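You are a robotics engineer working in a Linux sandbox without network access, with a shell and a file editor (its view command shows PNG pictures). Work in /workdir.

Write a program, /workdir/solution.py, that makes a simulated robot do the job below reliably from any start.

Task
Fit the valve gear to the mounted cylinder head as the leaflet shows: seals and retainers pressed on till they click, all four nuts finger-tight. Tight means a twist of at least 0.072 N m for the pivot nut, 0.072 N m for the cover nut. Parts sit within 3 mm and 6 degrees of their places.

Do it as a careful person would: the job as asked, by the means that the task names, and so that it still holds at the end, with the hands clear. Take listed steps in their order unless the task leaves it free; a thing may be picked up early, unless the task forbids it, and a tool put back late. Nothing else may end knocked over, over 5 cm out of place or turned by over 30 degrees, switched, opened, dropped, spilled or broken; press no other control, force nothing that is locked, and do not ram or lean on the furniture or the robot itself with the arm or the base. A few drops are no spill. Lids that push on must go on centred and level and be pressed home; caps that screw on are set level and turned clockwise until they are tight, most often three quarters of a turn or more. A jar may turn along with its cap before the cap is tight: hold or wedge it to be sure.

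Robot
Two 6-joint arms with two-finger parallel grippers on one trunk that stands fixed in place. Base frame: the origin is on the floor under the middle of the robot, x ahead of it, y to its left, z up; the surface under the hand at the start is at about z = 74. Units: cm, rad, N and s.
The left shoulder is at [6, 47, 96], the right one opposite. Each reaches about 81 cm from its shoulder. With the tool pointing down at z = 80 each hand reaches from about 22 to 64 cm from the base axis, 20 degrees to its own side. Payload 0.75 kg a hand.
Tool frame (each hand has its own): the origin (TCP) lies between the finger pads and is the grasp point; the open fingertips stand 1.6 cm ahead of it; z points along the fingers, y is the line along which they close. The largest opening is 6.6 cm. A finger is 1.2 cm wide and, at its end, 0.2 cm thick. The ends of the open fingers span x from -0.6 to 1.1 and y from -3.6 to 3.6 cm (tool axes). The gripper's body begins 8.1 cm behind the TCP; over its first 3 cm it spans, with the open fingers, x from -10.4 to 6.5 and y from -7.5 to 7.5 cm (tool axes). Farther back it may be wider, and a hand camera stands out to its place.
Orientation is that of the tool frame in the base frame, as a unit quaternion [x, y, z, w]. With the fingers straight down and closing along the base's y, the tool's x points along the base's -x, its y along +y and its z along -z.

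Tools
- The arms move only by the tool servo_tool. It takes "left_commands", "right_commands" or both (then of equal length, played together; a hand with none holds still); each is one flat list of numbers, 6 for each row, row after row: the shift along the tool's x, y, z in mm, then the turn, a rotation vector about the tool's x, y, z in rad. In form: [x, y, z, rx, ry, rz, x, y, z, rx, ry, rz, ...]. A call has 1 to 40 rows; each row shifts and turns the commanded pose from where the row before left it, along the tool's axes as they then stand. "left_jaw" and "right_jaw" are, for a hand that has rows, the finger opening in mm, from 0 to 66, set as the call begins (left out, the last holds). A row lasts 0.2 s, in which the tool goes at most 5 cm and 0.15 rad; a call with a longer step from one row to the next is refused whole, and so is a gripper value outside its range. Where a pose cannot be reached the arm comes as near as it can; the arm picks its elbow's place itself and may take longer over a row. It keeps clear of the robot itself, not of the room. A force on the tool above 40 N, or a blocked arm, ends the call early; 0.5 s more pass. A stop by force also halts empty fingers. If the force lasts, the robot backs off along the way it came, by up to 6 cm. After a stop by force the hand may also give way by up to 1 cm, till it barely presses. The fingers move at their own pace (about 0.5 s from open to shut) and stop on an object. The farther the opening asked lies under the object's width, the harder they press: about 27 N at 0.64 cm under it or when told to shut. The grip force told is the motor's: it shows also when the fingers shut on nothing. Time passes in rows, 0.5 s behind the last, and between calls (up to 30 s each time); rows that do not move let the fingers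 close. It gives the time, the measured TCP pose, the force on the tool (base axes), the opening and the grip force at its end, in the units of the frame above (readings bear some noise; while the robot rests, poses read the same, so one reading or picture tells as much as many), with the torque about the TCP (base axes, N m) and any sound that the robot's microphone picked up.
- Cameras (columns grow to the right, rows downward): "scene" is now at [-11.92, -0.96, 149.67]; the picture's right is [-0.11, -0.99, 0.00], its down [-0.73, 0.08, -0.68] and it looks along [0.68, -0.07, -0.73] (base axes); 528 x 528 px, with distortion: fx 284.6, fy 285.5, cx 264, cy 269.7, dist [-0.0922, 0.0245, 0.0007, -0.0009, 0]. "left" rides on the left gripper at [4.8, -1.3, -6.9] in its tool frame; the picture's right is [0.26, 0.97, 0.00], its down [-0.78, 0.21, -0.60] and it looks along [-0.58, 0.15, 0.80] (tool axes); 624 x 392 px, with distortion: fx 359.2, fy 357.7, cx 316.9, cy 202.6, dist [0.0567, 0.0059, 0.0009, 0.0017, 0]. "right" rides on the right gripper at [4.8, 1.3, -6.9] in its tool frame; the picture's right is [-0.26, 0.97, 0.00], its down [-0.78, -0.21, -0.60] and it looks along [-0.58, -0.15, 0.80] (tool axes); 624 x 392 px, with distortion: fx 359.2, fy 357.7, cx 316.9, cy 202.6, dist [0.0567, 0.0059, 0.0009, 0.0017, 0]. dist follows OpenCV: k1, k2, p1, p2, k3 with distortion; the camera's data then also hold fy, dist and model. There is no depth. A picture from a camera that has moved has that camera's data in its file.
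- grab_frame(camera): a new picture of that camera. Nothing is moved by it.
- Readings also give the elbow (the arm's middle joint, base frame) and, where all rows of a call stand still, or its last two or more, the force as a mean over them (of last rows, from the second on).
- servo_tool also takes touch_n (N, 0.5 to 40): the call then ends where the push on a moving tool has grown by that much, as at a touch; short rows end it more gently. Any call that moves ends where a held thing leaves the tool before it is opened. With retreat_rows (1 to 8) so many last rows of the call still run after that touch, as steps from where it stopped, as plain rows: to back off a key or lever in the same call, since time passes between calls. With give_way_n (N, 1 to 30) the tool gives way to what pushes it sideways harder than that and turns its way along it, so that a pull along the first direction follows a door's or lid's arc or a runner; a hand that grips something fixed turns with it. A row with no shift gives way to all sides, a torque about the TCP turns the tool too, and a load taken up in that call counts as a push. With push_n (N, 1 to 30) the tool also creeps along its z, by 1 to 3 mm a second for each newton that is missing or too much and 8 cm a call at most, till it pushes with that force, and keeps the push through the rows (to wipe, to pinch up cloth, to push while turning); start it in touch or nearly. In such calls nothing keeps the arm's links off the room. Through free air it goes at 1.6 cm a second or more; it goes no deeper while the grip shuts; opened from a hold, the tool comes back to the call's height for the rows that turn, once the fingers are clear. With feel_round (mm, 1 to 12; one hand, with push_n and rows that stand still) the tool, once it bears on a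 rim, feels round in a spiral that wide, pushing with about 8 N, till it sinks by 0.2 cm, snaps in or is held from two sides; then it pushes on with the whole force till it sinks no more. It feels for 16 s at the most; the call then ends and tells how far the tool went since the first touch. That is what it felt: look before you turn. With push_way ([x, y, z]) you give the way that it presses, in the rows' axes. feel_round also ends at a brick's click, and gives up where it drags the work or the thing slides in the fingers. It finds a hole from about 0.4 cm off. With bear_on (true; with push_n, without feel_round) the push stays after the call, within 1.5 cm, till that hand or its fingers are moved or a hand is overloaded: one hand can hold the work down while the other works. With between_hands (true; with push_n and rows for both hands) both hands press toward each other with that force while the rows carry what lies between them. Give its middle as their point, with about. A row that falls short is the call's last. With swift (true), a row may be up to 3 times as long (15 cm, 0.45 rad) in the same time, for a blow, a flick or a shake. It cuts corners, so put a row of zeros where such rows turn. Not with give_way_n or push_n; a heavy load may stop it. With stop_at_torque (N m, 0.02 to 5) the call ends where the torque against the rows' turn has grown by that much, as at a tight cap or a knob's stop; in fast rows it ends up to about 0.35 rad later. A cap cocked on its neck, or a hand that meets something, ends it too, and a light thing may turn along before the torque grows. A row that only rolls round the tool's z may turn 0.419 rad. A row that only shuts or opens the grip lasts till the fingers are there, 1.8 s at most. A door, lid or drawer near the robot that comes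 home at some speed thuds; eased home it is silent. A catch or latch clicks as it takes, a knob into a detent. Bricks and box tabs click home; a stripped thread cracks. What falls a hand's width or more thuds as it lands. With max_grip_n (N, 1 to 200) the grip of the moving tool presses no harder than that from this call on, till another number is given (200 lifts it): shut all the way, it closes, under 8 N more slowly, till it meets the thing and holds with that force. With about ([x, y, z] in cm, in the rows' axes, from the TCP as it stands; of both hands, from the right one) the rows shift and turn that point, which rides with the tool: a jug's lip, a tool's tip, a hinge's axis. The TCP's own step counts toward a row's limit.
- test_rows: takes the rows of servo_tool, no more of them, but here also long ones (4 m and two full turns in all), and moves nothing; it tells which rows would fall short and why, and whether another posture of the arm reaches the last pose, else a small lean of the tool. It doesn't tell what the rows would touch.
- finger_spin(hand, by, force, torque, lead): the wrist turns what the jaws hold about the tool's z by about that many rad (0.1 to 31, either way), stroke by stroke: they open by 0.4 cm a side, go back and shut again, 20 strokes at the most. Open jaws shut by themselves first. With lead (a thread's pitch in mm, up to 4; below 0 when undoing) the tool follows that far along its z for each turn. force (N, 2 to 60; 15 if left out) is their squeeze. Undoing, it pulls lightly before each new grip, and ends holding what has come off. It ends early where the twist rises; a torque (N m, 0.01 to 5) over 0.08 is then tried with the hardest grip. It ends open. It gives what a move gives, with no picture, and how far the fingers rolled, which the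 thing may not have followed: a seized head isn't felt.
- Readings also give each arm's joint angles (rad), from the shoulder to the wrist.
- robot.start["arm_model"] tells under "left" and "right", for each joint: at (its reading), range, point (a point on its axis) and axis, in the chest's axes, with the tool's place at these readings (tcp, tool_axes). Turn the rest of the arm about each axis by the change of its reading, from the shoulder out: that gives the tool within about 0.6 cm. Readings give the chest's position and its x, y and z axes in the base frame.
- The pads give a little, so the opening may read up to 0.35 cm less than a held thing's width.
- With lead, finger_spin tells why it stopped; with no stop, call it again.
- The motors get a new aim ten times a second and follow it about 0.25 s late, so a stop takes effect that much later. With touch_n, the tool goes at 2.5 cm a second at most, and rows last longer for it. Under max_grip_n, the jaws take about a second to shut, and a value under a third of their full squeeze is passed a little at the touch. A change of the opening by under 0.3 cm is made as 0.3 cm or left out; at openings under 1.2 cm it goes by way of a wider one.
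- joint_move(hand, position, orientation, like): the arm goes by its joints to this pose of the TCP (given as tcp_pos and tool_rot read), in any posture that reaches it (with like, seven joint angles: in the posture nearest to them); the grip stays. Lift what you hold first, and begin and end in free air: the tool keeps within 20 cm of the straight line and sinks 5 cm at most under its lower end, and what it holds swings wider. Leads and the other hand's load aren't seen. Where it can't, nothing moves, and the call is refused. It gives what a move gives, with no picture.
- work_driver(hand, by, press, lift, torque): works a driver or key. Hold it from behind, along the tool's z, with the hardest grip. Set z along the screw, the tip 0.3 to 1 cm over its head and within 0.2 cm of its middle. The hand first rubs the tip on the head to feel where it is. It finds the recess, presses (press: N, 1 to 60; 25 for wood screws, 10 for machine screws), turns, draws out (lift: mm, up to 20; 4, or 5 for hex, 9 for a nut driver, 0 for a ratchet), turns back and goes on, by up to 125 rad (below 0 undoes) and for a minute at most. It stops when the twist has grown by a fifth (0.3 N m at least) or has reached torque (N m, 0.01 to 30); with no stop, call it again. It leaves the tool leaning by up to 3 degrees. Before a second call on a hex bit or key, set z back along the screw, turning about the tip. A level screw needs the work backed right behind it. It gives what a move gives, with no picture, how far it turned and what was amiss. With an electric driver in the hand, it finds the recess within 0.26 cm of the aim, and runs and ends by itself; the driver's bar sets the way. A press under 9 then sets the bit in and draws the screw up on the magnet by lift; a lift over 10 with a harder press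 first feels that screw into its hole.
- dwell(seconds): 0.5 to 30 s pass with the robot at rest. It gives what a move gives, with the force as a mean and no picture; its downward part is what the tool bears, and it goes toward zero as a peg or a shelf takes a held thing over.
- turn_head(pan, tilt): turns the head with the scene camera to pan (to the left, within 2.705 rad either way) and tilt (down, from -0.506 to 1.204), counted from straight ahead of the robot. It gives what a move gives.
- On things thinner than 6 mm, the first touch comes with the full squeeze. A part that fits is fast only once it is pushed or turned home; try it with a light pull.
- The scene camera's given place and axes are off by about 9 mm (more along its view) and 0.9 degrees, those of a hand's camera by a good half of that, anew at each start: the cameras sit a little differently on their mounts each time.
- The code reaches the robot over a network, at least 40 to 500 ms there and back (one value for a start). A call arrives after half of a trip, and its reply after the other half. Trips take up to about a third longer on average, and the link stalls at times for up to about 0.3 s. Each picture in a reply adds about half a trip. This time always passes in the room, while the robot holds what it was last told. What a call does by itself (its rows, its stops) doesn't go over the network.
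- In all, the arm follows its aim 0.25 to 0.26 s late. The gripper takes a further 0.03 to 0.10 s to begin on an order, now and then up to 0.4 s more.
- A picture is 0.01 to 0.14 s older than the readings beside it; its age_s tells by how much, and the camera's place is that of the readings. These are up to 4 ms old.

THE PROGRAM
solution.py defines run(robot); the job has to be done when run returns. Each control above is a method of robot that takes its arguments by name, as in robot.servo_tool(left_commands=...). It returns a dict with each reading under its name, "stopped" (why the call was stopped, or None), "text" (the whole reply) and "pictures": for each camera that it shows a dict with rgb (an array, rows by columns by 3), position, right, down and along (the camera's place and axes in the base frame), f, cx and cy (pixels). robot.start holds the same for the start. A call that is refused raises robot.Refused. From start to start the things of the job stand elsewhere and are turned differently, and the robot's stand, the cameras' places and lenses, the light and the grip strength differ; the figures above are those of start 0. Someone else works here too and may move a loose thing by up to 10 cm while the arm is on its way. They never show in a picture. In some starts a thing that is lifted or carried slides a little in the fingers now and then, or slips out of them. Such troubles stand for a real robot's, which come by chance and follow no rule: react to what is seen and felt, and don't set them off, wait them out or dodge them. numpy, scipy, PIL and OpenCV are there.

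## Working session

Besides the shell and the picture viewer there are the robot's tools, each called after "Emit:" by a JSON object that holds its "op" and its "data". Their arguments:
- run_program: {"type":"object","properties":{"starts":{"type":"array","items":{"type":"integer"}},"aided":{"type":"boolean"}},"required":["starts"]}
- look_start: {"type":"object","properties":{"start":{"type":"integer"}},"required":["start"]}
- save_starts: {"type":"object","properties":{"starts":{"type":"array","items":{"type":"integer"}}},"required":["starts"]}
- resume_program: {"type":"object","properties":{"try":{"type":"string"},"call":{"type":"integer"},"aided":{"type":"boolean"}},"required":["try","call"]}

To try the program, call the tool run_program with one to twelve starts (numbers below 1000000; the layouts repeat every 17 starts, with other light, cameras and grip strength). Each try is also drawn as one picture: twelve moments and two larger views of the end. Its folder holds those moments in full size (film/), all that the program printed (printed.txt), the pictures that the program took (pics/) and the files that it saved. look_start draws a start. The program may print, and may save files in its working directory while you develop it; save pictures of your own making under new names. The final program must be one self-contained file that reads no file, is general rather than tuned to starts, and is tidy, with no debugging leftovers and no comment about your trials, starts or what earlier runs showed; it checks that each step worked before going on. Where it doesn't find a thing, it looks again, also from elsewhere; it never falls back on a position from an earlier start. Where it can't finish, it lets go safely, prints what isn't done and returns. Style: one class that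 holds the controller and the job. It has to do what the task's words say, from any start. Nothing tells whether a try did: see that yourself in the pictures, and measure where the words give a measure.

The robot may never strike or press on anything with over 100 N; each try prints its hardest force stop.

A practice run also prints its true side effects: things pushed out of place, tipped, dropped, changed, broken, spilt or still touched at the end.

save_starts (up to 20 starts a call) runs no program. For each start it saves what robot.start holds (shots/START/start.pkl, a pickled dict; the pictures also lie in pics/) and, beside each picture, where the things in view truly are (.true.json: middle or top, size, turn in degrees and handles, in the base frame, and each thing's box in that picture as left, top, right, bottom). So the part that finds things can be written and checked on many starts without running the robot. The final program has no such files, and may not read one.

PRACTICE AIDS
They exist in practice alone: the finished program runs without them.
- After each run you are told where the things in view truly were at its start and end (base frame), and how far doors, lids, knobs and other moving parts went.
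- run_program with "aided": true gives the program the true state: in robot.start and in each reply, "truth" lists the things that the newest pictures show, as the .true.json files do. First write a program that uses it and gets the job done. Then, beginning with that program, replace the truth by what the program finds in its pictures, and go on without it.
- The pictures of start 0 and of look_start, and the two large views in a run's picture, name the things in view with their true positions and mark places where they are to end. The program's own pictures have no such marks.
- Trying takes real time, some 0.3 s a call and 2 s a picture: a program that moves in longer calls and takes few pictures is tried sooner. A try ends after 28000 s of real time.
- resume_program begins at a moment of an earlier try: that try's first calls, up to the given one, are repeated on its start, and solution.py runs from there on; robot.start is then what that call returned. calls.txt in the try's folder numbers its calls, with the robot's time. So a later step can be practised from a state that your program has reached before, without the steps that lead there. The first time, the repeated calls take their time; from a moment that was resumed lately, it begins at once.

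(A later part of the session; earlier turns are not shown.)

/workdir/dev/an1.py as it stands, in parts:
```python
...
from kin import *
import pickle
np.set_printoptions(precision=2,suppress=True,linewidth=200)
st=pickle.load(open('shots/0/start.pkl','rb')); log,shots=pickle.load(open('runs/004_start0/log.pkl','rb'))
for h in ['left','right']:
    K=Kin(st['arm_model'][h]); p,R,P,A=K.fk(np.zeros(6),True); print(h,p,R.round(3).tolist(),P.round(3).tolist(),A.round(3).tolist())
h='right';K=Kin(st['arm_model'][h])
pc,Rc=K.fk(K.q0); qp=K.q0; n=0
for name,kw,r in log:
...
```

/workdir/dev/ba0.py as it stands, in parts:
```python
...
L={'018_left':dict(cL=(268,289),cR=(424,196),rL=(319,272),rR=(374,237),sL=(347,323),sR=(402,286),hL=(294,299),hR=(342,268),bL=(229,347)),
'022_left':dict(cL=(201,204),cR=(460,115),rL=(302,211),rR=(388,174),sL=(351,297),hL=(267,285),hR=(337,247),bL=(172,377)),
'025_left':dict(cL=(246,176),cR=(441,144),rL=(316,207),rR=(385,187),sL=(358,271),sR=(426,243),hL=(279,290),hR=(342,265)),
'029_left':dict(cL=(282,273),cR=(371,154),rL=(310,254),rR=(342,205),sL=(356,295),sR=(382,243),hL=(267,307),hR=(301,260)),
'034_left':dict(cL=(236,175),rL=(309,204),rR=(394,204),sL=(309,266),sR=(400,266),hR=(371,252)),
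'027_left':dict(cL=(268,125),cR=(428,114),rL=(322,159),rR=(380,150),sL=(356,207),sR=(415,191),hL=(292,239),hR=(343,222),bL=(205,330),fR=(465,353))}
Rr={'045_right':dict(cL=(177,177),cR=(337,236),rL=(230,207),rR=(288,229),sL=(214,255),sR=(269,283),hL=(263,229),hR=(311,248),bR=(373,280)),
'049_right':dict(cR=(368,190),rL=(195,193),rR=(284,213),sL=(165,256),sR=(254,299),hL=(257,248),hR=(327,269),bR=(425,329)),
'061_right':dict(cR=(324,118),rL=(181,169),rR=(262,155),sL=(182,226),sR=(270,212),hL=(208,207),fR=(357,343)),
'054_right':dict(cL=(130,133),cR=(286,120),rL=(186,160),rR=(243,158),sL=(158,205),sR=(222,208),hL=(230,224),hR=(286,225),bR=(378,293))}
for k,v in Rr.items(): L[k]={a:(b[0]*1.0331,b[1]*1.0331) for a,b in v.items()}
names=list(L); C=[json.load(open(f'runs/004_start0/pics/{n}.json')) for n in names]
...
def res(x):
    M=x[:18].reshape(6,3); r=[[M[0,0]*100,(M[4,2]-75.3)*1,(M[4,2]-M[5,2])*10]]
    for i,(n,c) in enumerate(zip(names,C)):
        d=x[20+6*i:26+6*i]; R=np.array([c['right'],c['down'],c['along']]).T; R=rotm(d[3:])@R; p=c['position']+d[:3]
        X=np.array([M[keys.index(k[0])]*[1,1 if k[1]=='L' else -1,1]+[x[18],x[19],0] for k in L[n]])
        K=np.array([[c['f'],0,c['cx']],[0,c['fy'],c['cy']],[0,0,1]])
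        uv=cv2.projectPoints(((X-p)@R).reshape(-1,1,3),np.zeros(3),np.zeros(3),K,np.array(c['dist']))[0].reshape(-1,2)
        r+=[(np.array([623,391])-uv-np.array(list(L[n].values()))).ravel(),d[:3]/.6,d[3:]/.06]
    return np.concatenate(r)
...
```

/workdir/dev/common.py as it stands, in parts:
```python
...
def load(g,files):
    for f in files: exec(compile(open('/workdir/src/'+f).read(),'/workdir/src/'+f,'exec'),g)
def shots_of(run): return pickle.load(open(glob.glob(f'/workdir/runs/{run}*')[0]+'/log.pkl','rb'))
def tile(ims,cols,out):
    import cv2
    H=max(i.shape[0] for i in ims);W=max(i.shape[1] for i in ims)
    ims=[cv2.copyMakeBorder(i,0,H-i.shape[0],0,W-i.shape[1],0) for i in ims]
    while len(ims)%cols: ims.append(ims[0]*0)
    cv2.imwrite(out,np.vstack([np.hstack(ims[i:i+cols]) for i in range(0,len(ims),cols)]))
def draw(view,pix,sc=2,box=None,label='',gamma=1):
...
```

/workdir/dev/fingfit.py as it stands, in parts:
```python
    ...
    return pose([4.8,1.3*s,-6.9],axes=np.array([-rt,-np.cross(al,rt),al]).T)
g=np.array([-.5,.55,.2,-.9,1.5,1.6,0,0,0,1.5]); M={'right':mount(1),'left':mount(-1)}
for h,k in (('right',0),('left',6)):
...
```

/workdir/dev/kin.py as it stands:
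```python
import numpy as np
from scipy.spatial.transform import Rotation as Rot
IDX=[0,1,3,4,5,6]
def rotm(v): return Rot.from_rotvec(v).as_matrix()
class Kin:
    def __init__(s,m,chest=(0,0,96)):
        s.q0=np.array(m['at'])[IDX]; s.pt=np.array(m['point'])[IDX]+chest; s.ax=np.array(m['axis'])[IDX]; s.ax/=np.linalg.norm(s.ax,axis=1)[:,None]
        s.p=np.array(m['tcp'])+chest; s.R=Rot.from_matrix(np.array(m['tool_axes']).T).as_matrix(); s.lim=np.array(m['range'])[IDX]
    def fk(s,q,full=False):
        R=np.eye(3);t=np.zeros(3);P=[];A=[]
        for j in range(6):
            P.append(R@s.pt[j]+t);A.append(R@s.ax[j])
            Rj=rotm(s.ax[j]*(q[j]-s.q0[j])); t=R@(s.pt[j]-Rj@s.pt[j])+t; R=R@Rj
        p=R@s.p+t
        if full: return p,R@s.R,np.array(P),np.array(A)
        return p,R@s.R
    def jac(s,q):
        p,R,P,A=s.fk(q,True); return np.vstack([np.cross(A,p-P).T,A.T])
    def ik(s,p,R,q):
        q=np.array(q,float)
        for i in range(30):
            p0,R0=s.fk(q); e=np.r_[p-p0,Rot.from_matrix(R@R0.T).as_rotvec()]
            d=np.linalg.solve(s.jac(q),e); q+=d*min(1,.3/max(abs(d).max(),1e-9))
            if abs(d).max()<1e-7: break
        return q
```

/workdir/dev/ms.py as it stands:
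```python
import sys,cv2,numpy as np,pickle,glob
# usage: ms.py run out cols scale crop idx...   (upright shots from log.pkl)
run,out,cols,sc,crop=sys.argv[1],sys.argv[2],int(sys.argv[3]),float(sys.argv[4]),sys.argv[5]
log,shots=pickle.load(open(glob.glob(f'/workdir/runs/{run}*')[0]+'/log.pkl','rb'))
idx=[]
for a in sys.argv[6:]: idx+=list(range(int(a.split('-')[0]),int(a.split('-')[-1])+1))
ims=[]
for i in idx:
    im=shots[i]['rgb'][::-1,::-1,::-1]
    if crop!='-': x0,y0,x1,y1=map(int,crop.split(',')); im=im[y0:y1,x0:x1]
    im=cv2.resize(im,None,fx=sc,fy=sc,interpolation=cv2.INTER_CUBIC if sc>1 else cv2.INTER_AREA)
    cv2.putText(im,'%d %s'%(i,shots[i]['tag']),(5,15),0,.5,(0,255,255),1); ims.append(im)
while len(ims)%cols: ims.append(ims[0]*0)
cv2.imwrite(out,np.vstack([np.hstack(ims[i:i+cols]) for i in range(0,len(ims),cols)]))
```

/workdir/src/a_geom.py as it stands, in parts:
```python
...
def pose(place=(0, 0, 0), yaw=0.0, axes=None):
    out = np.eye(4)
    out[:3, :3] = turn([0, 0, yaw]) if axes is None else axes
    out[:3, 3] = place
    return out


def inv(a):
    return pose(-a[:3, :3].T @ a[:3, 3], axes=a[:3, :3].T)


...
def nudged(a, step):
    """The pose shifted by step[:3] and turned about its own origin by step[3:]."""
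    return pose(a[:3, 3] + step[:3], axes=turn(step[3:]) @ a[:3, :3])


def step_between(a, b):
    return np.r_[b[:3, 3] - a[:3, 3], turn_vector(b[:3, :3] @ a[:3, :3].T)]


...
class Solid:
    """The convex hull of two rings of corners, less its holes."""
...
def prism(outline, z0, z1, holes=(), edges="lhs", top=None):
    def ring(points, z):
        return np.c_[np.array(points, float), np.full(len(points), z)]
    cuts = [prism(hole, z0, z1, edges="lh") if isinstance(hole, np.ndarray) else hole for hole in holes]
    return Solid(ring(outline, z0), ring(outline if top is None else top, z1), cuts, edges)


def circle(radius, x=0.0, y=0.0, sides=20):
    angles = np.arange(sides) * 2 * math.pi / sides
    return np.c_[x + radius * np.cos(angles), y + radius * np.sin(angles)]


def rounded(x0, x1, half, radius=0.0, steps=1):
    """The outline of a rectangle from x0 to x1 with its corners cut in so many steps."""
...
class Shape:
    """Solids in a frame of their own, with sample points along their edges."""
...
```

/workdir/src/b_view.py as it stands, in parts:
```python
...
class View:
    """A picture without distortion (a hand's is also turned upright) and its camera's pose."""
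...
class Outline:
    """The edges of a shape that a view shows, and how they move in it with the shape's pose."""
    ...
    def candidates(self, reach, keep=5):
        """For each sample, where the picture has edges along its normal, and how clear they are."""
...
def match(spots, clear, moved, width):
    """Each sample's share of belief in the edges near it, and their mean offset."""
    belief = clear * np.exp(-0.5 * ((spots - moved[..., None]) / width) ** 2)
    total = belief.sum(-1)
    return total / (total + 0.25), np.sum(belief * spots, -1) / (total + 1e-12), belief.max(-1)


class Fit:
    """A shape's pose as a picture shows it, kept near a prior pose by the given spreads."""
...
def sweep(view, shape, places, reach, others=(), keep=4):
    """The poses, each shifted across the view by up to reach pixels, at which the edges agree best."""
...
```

View /workdir/dev/a.png

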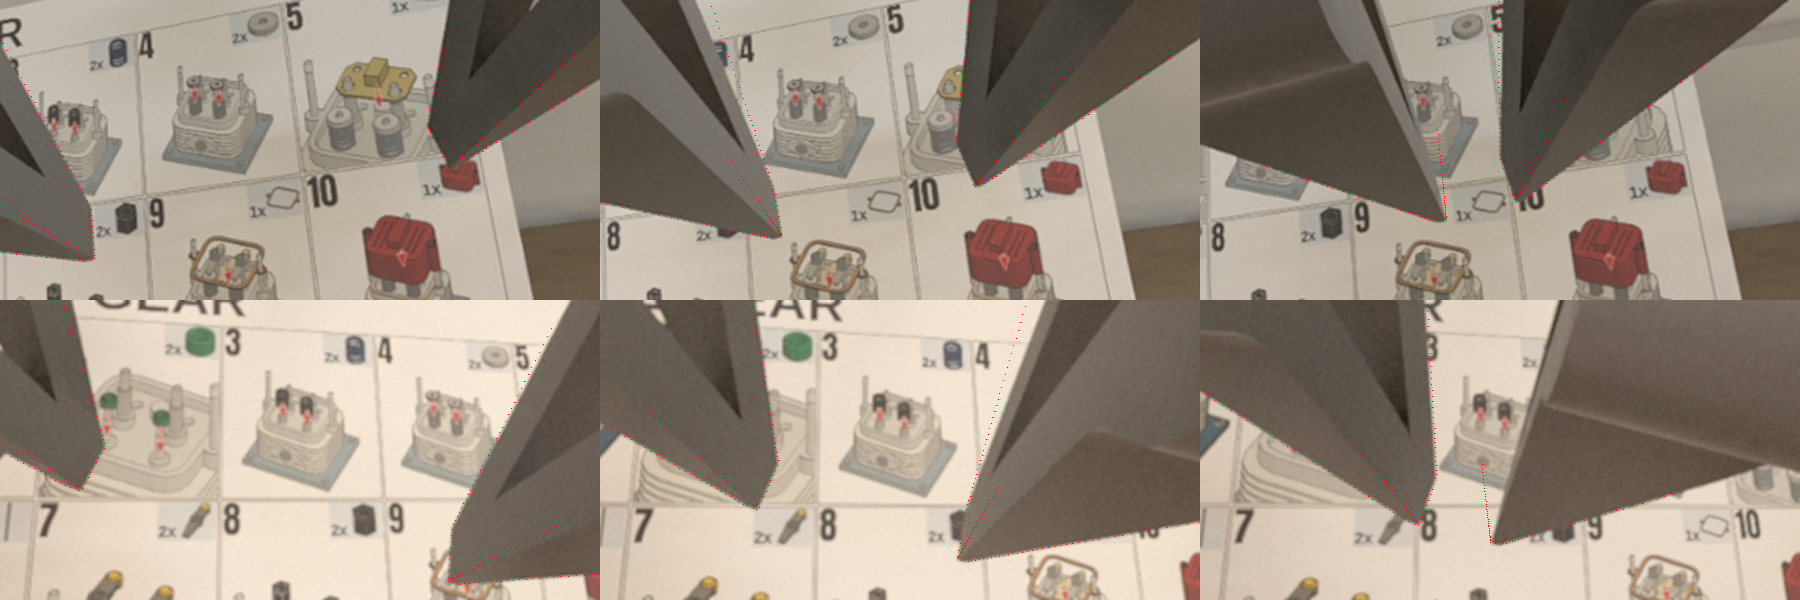

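```bash
cd /workdir; sed -i 's/g=np.array(\[-.5,.55,.2,-.9,1.5,1.6,0,0,0,1.5\])/g=np.array([-.51,.51,.16,-.6,1.5,1.65,.33,0,0,1.35])/' dev/fingfit.py; python3 dev/fingfit.py
```

```text
right 0.6631529834701315 [ 4.71  1.37 -7.14]
left 0.6022187884246867 [ 4.21 -1.49 -7.06]
[-0.55  0.55  0.16 -0.49  1.55  1.69  0.32  0.    0.03  1.4 ] rms 1.27 983.0
[-0.56  0.56  0.16 -0.46  1.54  1.7   0.32  0.    0.01  1.4 ] rms 0.78 965.0
[-0.56  0.56  0.16 -0.46  1.54  1.68  0.32  0.   -0.04  1.41] rms 0.57 937.0
[-0.56  0.56  0.16 -0.47  1.52  1.66  0.34 -0.   -0.08  1.41] rms 0.47 917.0
[-0.56  0.56  0.17 -0.49  1.5   1.64  0.35 -0.   -0.1   1.41] rms 0.45 926.0
[-0.56  0.56  0.17 -0.51  1.48  1.63  0.37 -0.   -0.08  1.42] rms 0.38 903.0
[-0.56  0.56  0.17 -0.53  1.46  1.62  0.38 -0.   -0.07  1.41] rms 0.36 906.0
[-0.56  0.56  0.16 -0.55  1.44  1.61  0.39 -0.   -0.07  1.41] rms 0.36 925.0
right [ 4.83  1.11 -7.19] [-0.7   0.1   0.56]
left [ 4.3  -1.43 -7.07] [ 0.06 -0.12  0.08]
```

View /workdir/dev/a.png

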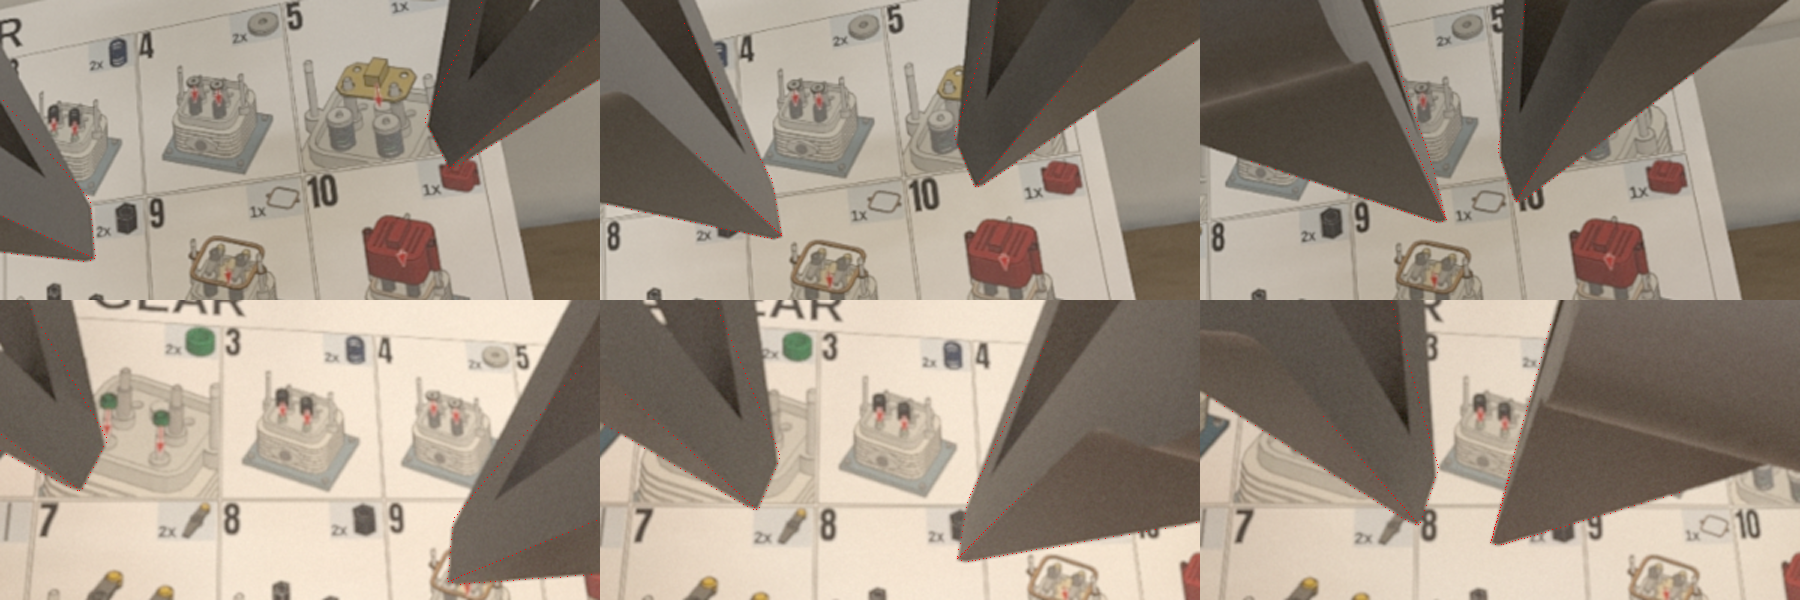

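```bash
cd /workdir; python3 - <<'E'
s=open('dev/ba0.py').read()
s=s.replace("for k,v in Rr.items()","""L['018_left'].update(n1=(362,220),sp=(505,314),pn=(172,380));L['022_left'].update(sp=(563,327));L['025_left'].update(sp=(556,360));L['027_left'].update(pn=(126,366),sp=(532,312));L['029_left'].update(n1=(279,222));L['034_left'].update(pn=(198,288))
Rr['045_right'].update(n1=(459,270),n2=(162,307));Rr['049_right'].update(n1=(554,313));Rr['061_right'].update(n1=(378,183),sp=(484,333));Rr['054_right'].update(n1=(486,274),n2=(112,358))
CP=dict(n1=[55.9,-16.1,74.5],n2=[40.4,7.4,74.5],sp=[39.3,-17.7,75.5],pn=[51.7,8.1,74.6])
for k,v in Rr.items()""")
s=s.replace("X=np.array([M[","X=np.array([CP[k] if k in CP else M[").replace("d[:3]/.6","d[:3]/3").replace("(M[4,2]-75.3)*1","(M[4,2]-75.3)*.01")
s+="""
import pickle
out={}
for i,(n,c) in enumerate(zip(names,C)):
    d=s.x[20+6*i:26+6*i]; T=np.eye(4); T[:3,:3]=rotm(d[3:])@np.array([c['right'],c['down'],c['along']]).T*[-1,-1,1]; T[:3,3]=c['position']+d[:3]; out[n]=T
pickle.dump(out,open('dev/ba0.pkl','wb'))
"""
open('dev/ba0.py','w').write(s)
E
python3 dev/ba0.py; python3 dev/ms.py 004 dev/a.png 2 2.6 130,90,490,392 8 17 19 9
```

```text
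[[ 0.    5.68 90.02]
 [ 0.37  2.21 88.05]
 [-2.3   2.23 86.36]
 [ 2.76  2.21 82.43]
 [ 5.96  6.52 75.36]
 [-5.03  6.44 75.35]] [45.01 -3.  ] 0.9292016369436505
018_left [0.49 0.68 0.27] [ 3.43  0.19 -6.04]
022_left [0.54 0.73 0.01] [ 3.84 -1.12 -6.32]
025_left [ 0.56  0.74 -0.13] [ 4.77 -1.98 -5.29]
029_left [0.65 0.55 0.35] [ 2.95 -0.46 -7.07]
034_left [0.54 0.87 0.15] [ 4.57  0.36 -5.54]
027_left [ 0.52  0.71 -0.32] [ 4.71 -2.42 -4.9 ]
045_right [ 0.04 -0.89  0.6 ] [ 1.27  4.26 -2.04]
049_right [ 0.13 -1.07  0.28] [ 0.94  4.1  -1.96]
061_right [ 0.05 -0.85  0.41] [ 0.92  3.65 -2.8 ]
054_right [-0.05 -0.93 -0.06] [ 1.13  3.43 -3.88]
```

View /workdir/dev/a.png

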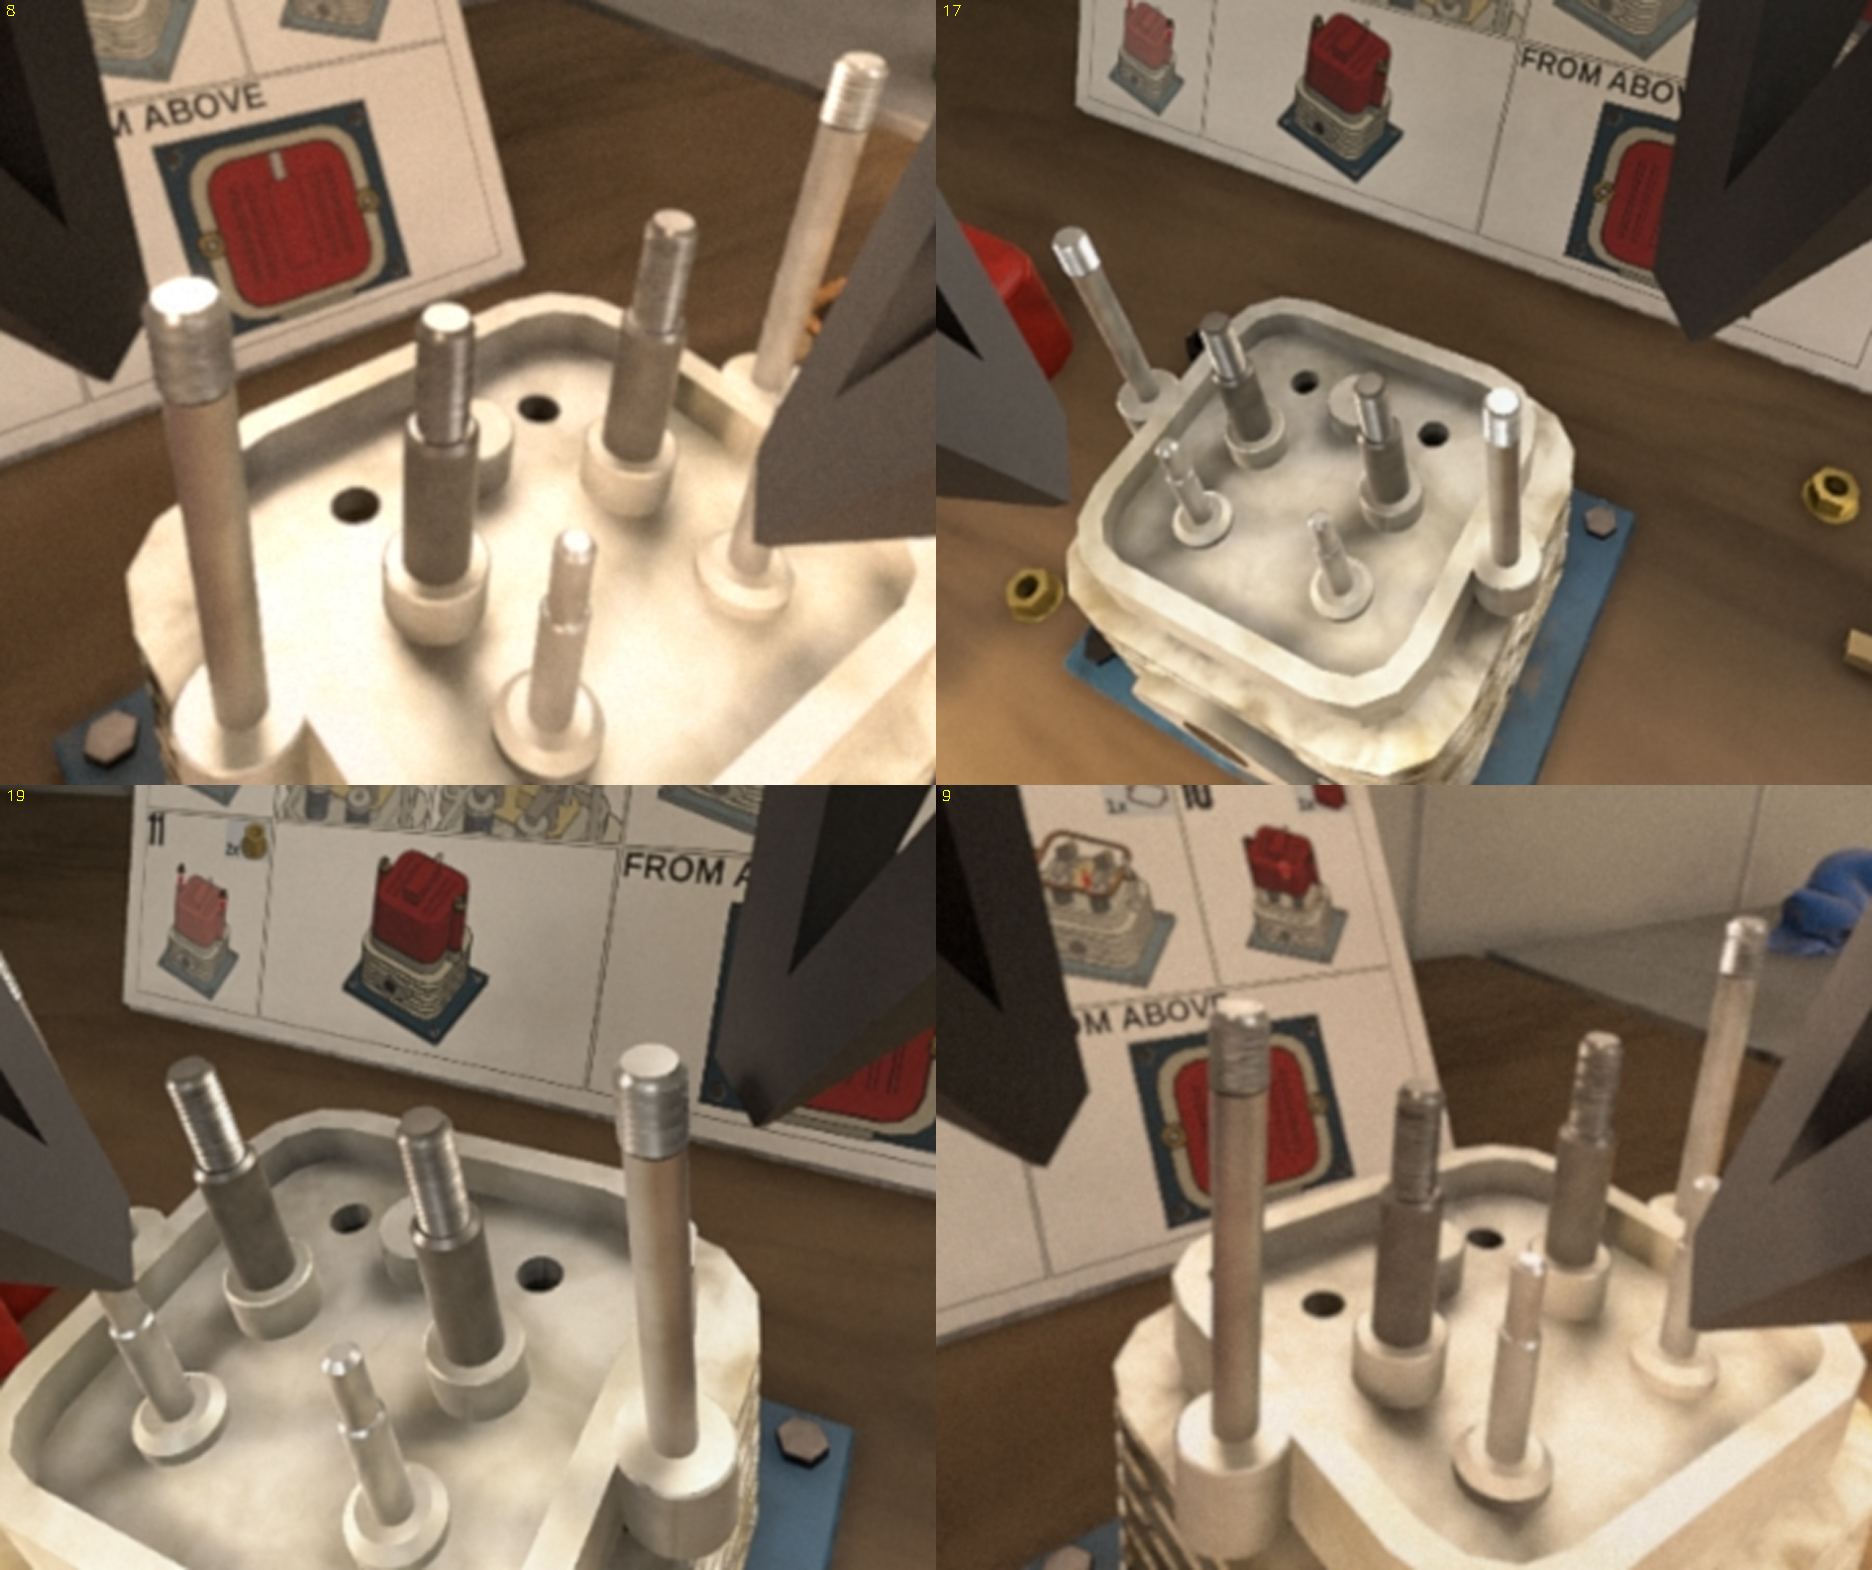

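```bash
cd /workdir; cat > dev/pfit.py <<'E'
def pfit(make,g,views,places,fixed=(),spans=(6,5,4,3,3,2,2,2),prior=None,others=None,gw=20,verbose=True):
    """g: dict of params; places: list of model poses (one per view, refined in place)."""
    keys=[k for k in g if k not in fixed]; n=len(keys); m=len(views); p0=[p.copy() for p in places]
    for span in spans:
        S=make(g); dP=[]
        for k in keys:
            for d in(1e-4,-1e-4):
                S2=make({**g,k:g[k]+d})
                if len(S2.points)==len(S.points):break
            dP.append((S2.points-S.points)/d)
        H=np.zeros((n+6*m,)*2); b=np.zeros(n+6*m); ss=sw=0
        for i,v in enumerate(views):
            e=Outline(v,S,places[i],others[i] if others else ())
            if len(e.index)<5: continue
            spots,clear=e.candidates(span+1); share,t,_=match(spots,clear,np.zeros(len(spots)),span/2.5)
            rate=e.jacobian[:,:3]@places[i][:3,:3]
            J=np.c_[np.array([np.sum(rate*d[e.index],1) for d in dP]).T,e.jacobian]; w=share*e.weights
            ix=np.r_[np.arange(n),n+6*i+np.arange(6)]; H[np.ix_(ix,ix)]+=J.T@(J*w[:,None]); b[ix]+=J.T@(w*t); ss+=(w*t*t).sum(); sw+=w.sum()
        H[:n,:n]+=np.eye(n)*gw
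        for i in range(m):
            P=np.diag(1/np.array(prior if prior is not None else [3,3,3,.3,.3,.3])**2); s=slice(n+6*i,n+6*i+6); H[s,s]+=P; b[s]+=P@step_between(places[i],p0[i])
        d=np.linalg.solve(H,b)
        for j,k in enumerate(keys): g[k]+=d[j]
        for i in range(m): places[i]=nudged(places[i],d[n+6*i:n+6*i+6])
    sd=np.sqrt(np.diag(np.linalg.inv(H)))
    if verbose: print('rms %.2f n %d'%(np.sqrt(ss/sw),sw),' '.join('%s=%.3f'%(k,g[k])+('?' if sd[j]>.03 else '') for j,k in enumerate(keys)))
    return g
def finger_shape(w,full=True):
    def ring(s,y0,a,b,bo,t,z,dz=0): return [(a,s*(w/2+y0),z+dz),(b,s*(w/2+y0),z),(bo,s*(w/2+y0+t),z),(a,s*(w/2+y0+t),z+dz)]
    out=[]
    for s in(1,-1):
        out.append(Solid(ring(s,0,-.56,.56,.56,.16,1.6,-.07),ring(s,.4,-.58,1.43,1.41,1.6,-2.6),edges='ls'))
        if full: out.append(Solid(ring(s,.37,-.6,1.45,1.45,1.65,-2.55),ring(s,.45,-.7,2.5,2.5,2.6,-4.2),edges='')); out.append(Solid(ring(s,.45,-.7,2.5,2.5,2.6,-4.2),ring(s,.45,-1.5,2.5,2.5,2.8,-8),edges=''))
    return Shape(out,gap=.12)
def hand_view(p,M):
    v=View(p); h=p['cam']; v.fingers=[(finger_shape(p['r'][h+'_grip_width']),inv(M[h]))]; return v
E
cat > dev/headfit.py <<'E'
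import sys; sys.path.insert(0,'/workdir/dev')
from common import *
load(globals(),['a_geom.py','b_view.py','../dev/pfit.py'])
log,shots=shots_of('004'); M=pickle.load(open('dev/mount0.pkl','rb')); ba=pickle.load(open('dev/ba0.pkl','rb'))
def post(x,y,r,z0,z1,top=None,edges='lhs',holes=()): return prism(circle(r,x,y),z0,z1,holes,edges=edges,top=None if top is None else circle(top,x,y))
def make(g):
    G=type('G',(),g); S=[]
    S.append(prism(rounded(G.px0,G.px1,G.py),0,G.pz))
    S.append(prism(rounded(G.fx0,G.fx1,G.fy,G.fr,3),G.fz-G.ft,G.fz,edges='h'))
    S.append(prism(rounded(G.fx0,G.fx1,G.fy,G.fr,3),G.pz+.5,G.fz-G.ft,edges=''))
    S.append(prism(rounded(G.ox0,G.ox1,G.oy,G.orr,3),G.fz,G.floor,[prism(circle(G.hr,G.hx,s*G.y),G.fz,G.floor,edges='h') for s in(1,-1)],edges='l'))
    S.append(prism(rounded(G.ox0,G.ox1,G.oy,G.orr,3),G.floor,G.rim,[rounded(G.ox0+G.wall,G.ox1-G.wall,G.oy-G.wall,G.ir,3)],edges='hs'))
    S.append(post(G.bx,0,G.br,G.floor,G.bz))
    for s in(1,-1):
        y=s*G.y
        S+=[post(0,s*G.cy,G.lr,G.lz0,G.rim),post(0,s*G.cy,G.cr,G.rim,G.ctz,edges='ls'),post(0,s*G.cy,G.ctr,G.ctz,G.cz-G.cc,edges='ls'),post(0,s*G.cy,G.ctr,G.cz-G.cc,G.cz,G.ctop,'hs')]
        S+=[post(G.rx,y,G.rcr,G.floor,G.rcz),post(G.rx,y,G.rr,G.rcz,G.rsz),post(G.rx,y,G.rtr,G.rsz,G.rz-G.cc,edges='s'),post(G.rx,y,G.rtr,G.rz-G.cc,G.rz,G.rtop,'hs')]
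        S+=[post(G.sx,y,G.sbr,G.floor,G.sbz),post(G.sx,y,G.sr,G.sbz,G.ssz),post(G.sx,y,G.str,G.ssz,G.sz-G.sc,edges='s'),post(G.sx,y,G.str,G.sz-G.sc,G.sz,G.stop,'hs')]
        S+=[prism(circle(G.nr,x,s*G.ny,6) if not G.rot else circle(G.nr,0,0,6)[:,::-1]+[x,s*G.ny],G.pz,G.nz) for x in(G.nx0,G.nx1)]
    return Shape(S,gap=.17)
g=dict(px0=-6,px1=7,py=7.5,pz=1.0,fx0=-5.6,fx1=6.0,fy=5.8,fr=2.2,fz=7.2,ft=.2,ox0=-5,ox1=5,oy=5,orr=1.8,floor=8.4,rim=9.2,wall=.6,ir=1.2,hr=.37,hx=2.8,y=2.2,bx=2.8,br=.7,bz=9.2,
 cy=5.7,lr=.8,lz0=7.8,cr=.33,ctz=15,ctr=.36,cz=16,cc=.1,ctop=.27,rx=.4,rcr=.7,rcz=9.2,rr=.45,rsz=12.3,rtr=.33,rz=14.05,rtop=.24,sx=-2.3,sbr=.65,sbz=8.7,sr=.27,ssz=11.2,str=.22,sz=12.4,sc=.08,stop=.14,nr=.58,ny=6.5,nx0=-5,nx1=6,nz=1.4,rot=0)
names='018 020 022 025 027 029 032 034 037'.split()+'045 047 049 052 054 056 059 061 064 066'.split()
V=[hand_view(p,M) for p in shots[6:15]+shots[17:27]]; H0=pose([45,-3,74]); 
if __name__=='__main__':
    sel=[]
    for i,n in enumerate(names):
        k=[k for k in ba if k.startswith(n)]
        if k: V[i].pose=ba[k[0]]; sel.append(i)
    P=[H0.copy() for i in sel]
    pfit(make,g,[V[i] for i in sel],P,fixed=['cy','cz','rot'],spans=(8,8,6,6,5,4,3,3))
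    S=make(g)
    for i,p in zip(sel,P): V[i].pose=H0@inv(p)@V[i].pose
    for i,v in enumerate(V):
        if i in sel: continue
        j=min(sel,key=lambda j:abs(j-i)+100*((j<9)!=(i<9))); v.pose=V[j].pose@inv(V[j].read)@v.read if 0 else v.read@inv(V[j].read)@V[j].pose
        f=max((Fit(v,S,H0,[2,2,2,.05,.05,.05],start=p,reach=10) for p in sweep(v,S,[H0],40)),key=lambda f:f.score); print(names[i],round(f.score,2),end='; '); v.pose=H0@inv(f.pose)@v.pose
    P=[H0.copy() for v in V]
    pfit(make,g,V,P,fixed=['cy','cz','rot'],spans=(6,5,4,3,3,2,2,2)); S=make(g)
    for v,p in zip(V,P): v.pose=H0@inv(p)@v.pose
    pickle.dump((g,[v.pose for v in V]),open('dev/head0.pkl','wb'))
    tile([draw(V[i],[Outline(V[i],S,H0).pixels],2.6,(130,90,490,392),names[i]) for i in(2,9,13,18)],2,'dev/a.png')
E
time python3 dev/headfit.py
```

```text
rms 0.50 n 5852 px0=-6.043 px1=6.836 py=7.436 pz=0.914 fx0=-5.672 fx1=5.912 fy=6.138 fr=2.566 fz=7.247 ft=0.200? ox0=-5.016 ox1=5.038 oy=5.116 orr=2.053 floor=8.318 rim=9.315 wall=0.632 ir=1.452 hr=0.418 hx=2.812 y=2.201 bx=2.984 br=0.619 bz=8.949 lr=0.890 lz0=7.696 cr=0.359 ctz=14.963 ctr=0.383 cc=0.195? ctop=0.322 rx=0.397 rcr=0.821 rcz=9.269 rr=0.517 rsz=12.173 rtr=0.368 rz=14.004 rtop=0.319 sx=-2.294 sbr=0.772 sbz=8.578 sr=0.311 ssz=11.049 str=0.257 sz=12.282 sc=0.264? stop=0.185 nr=0.556 ny=6.501 nx0=-5.072 nx1=5.948 nz=1.289
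020 0.75; 032 0.67; 037 0.66; 047 0.76; 052 0.75; 056 0.75; 059 0.74; 064 0.69; 066 0.66; rms 0.42 n 10502 px0=-6.065 px1=6.888 py=7.450 pz=0.840 fx0=-5.618 fx1=5.849 fy=6.118 fr=2.444 fz=7.253 ft=0.200? ox0=-5.012 ox1=5.028 oy=5.111 orr=2.022 floor=8.303 rim=9.299 wall=0.626 ir=1.464 hr=0.420 hx=2.809 y=2.200 bx=3.047 br=0.592 bz=8.971 lr=0.896 lz0=7.690 cr=0.359 ctz=14.974 ctr=0.390 cc=0.184 ctop=0.315 rx=0.400 rcr=0.847 rcz=9.269 rr=0.519 rsz=12.139 rtr=0.376 rz=14.000 rtop=0.306 sx=-2.294 sbr=0.795 sbz=8.597 sr=0.319 ssz=11.050 str=0.262 sz=12.299 sc=0.121? stop=0.159 nr=0.544 ny=6.496 nx0=-5.057 nx1=5.936 nz=1.270
real	1m23.959s
user	1m28.052s
sys	0m0.386s
```

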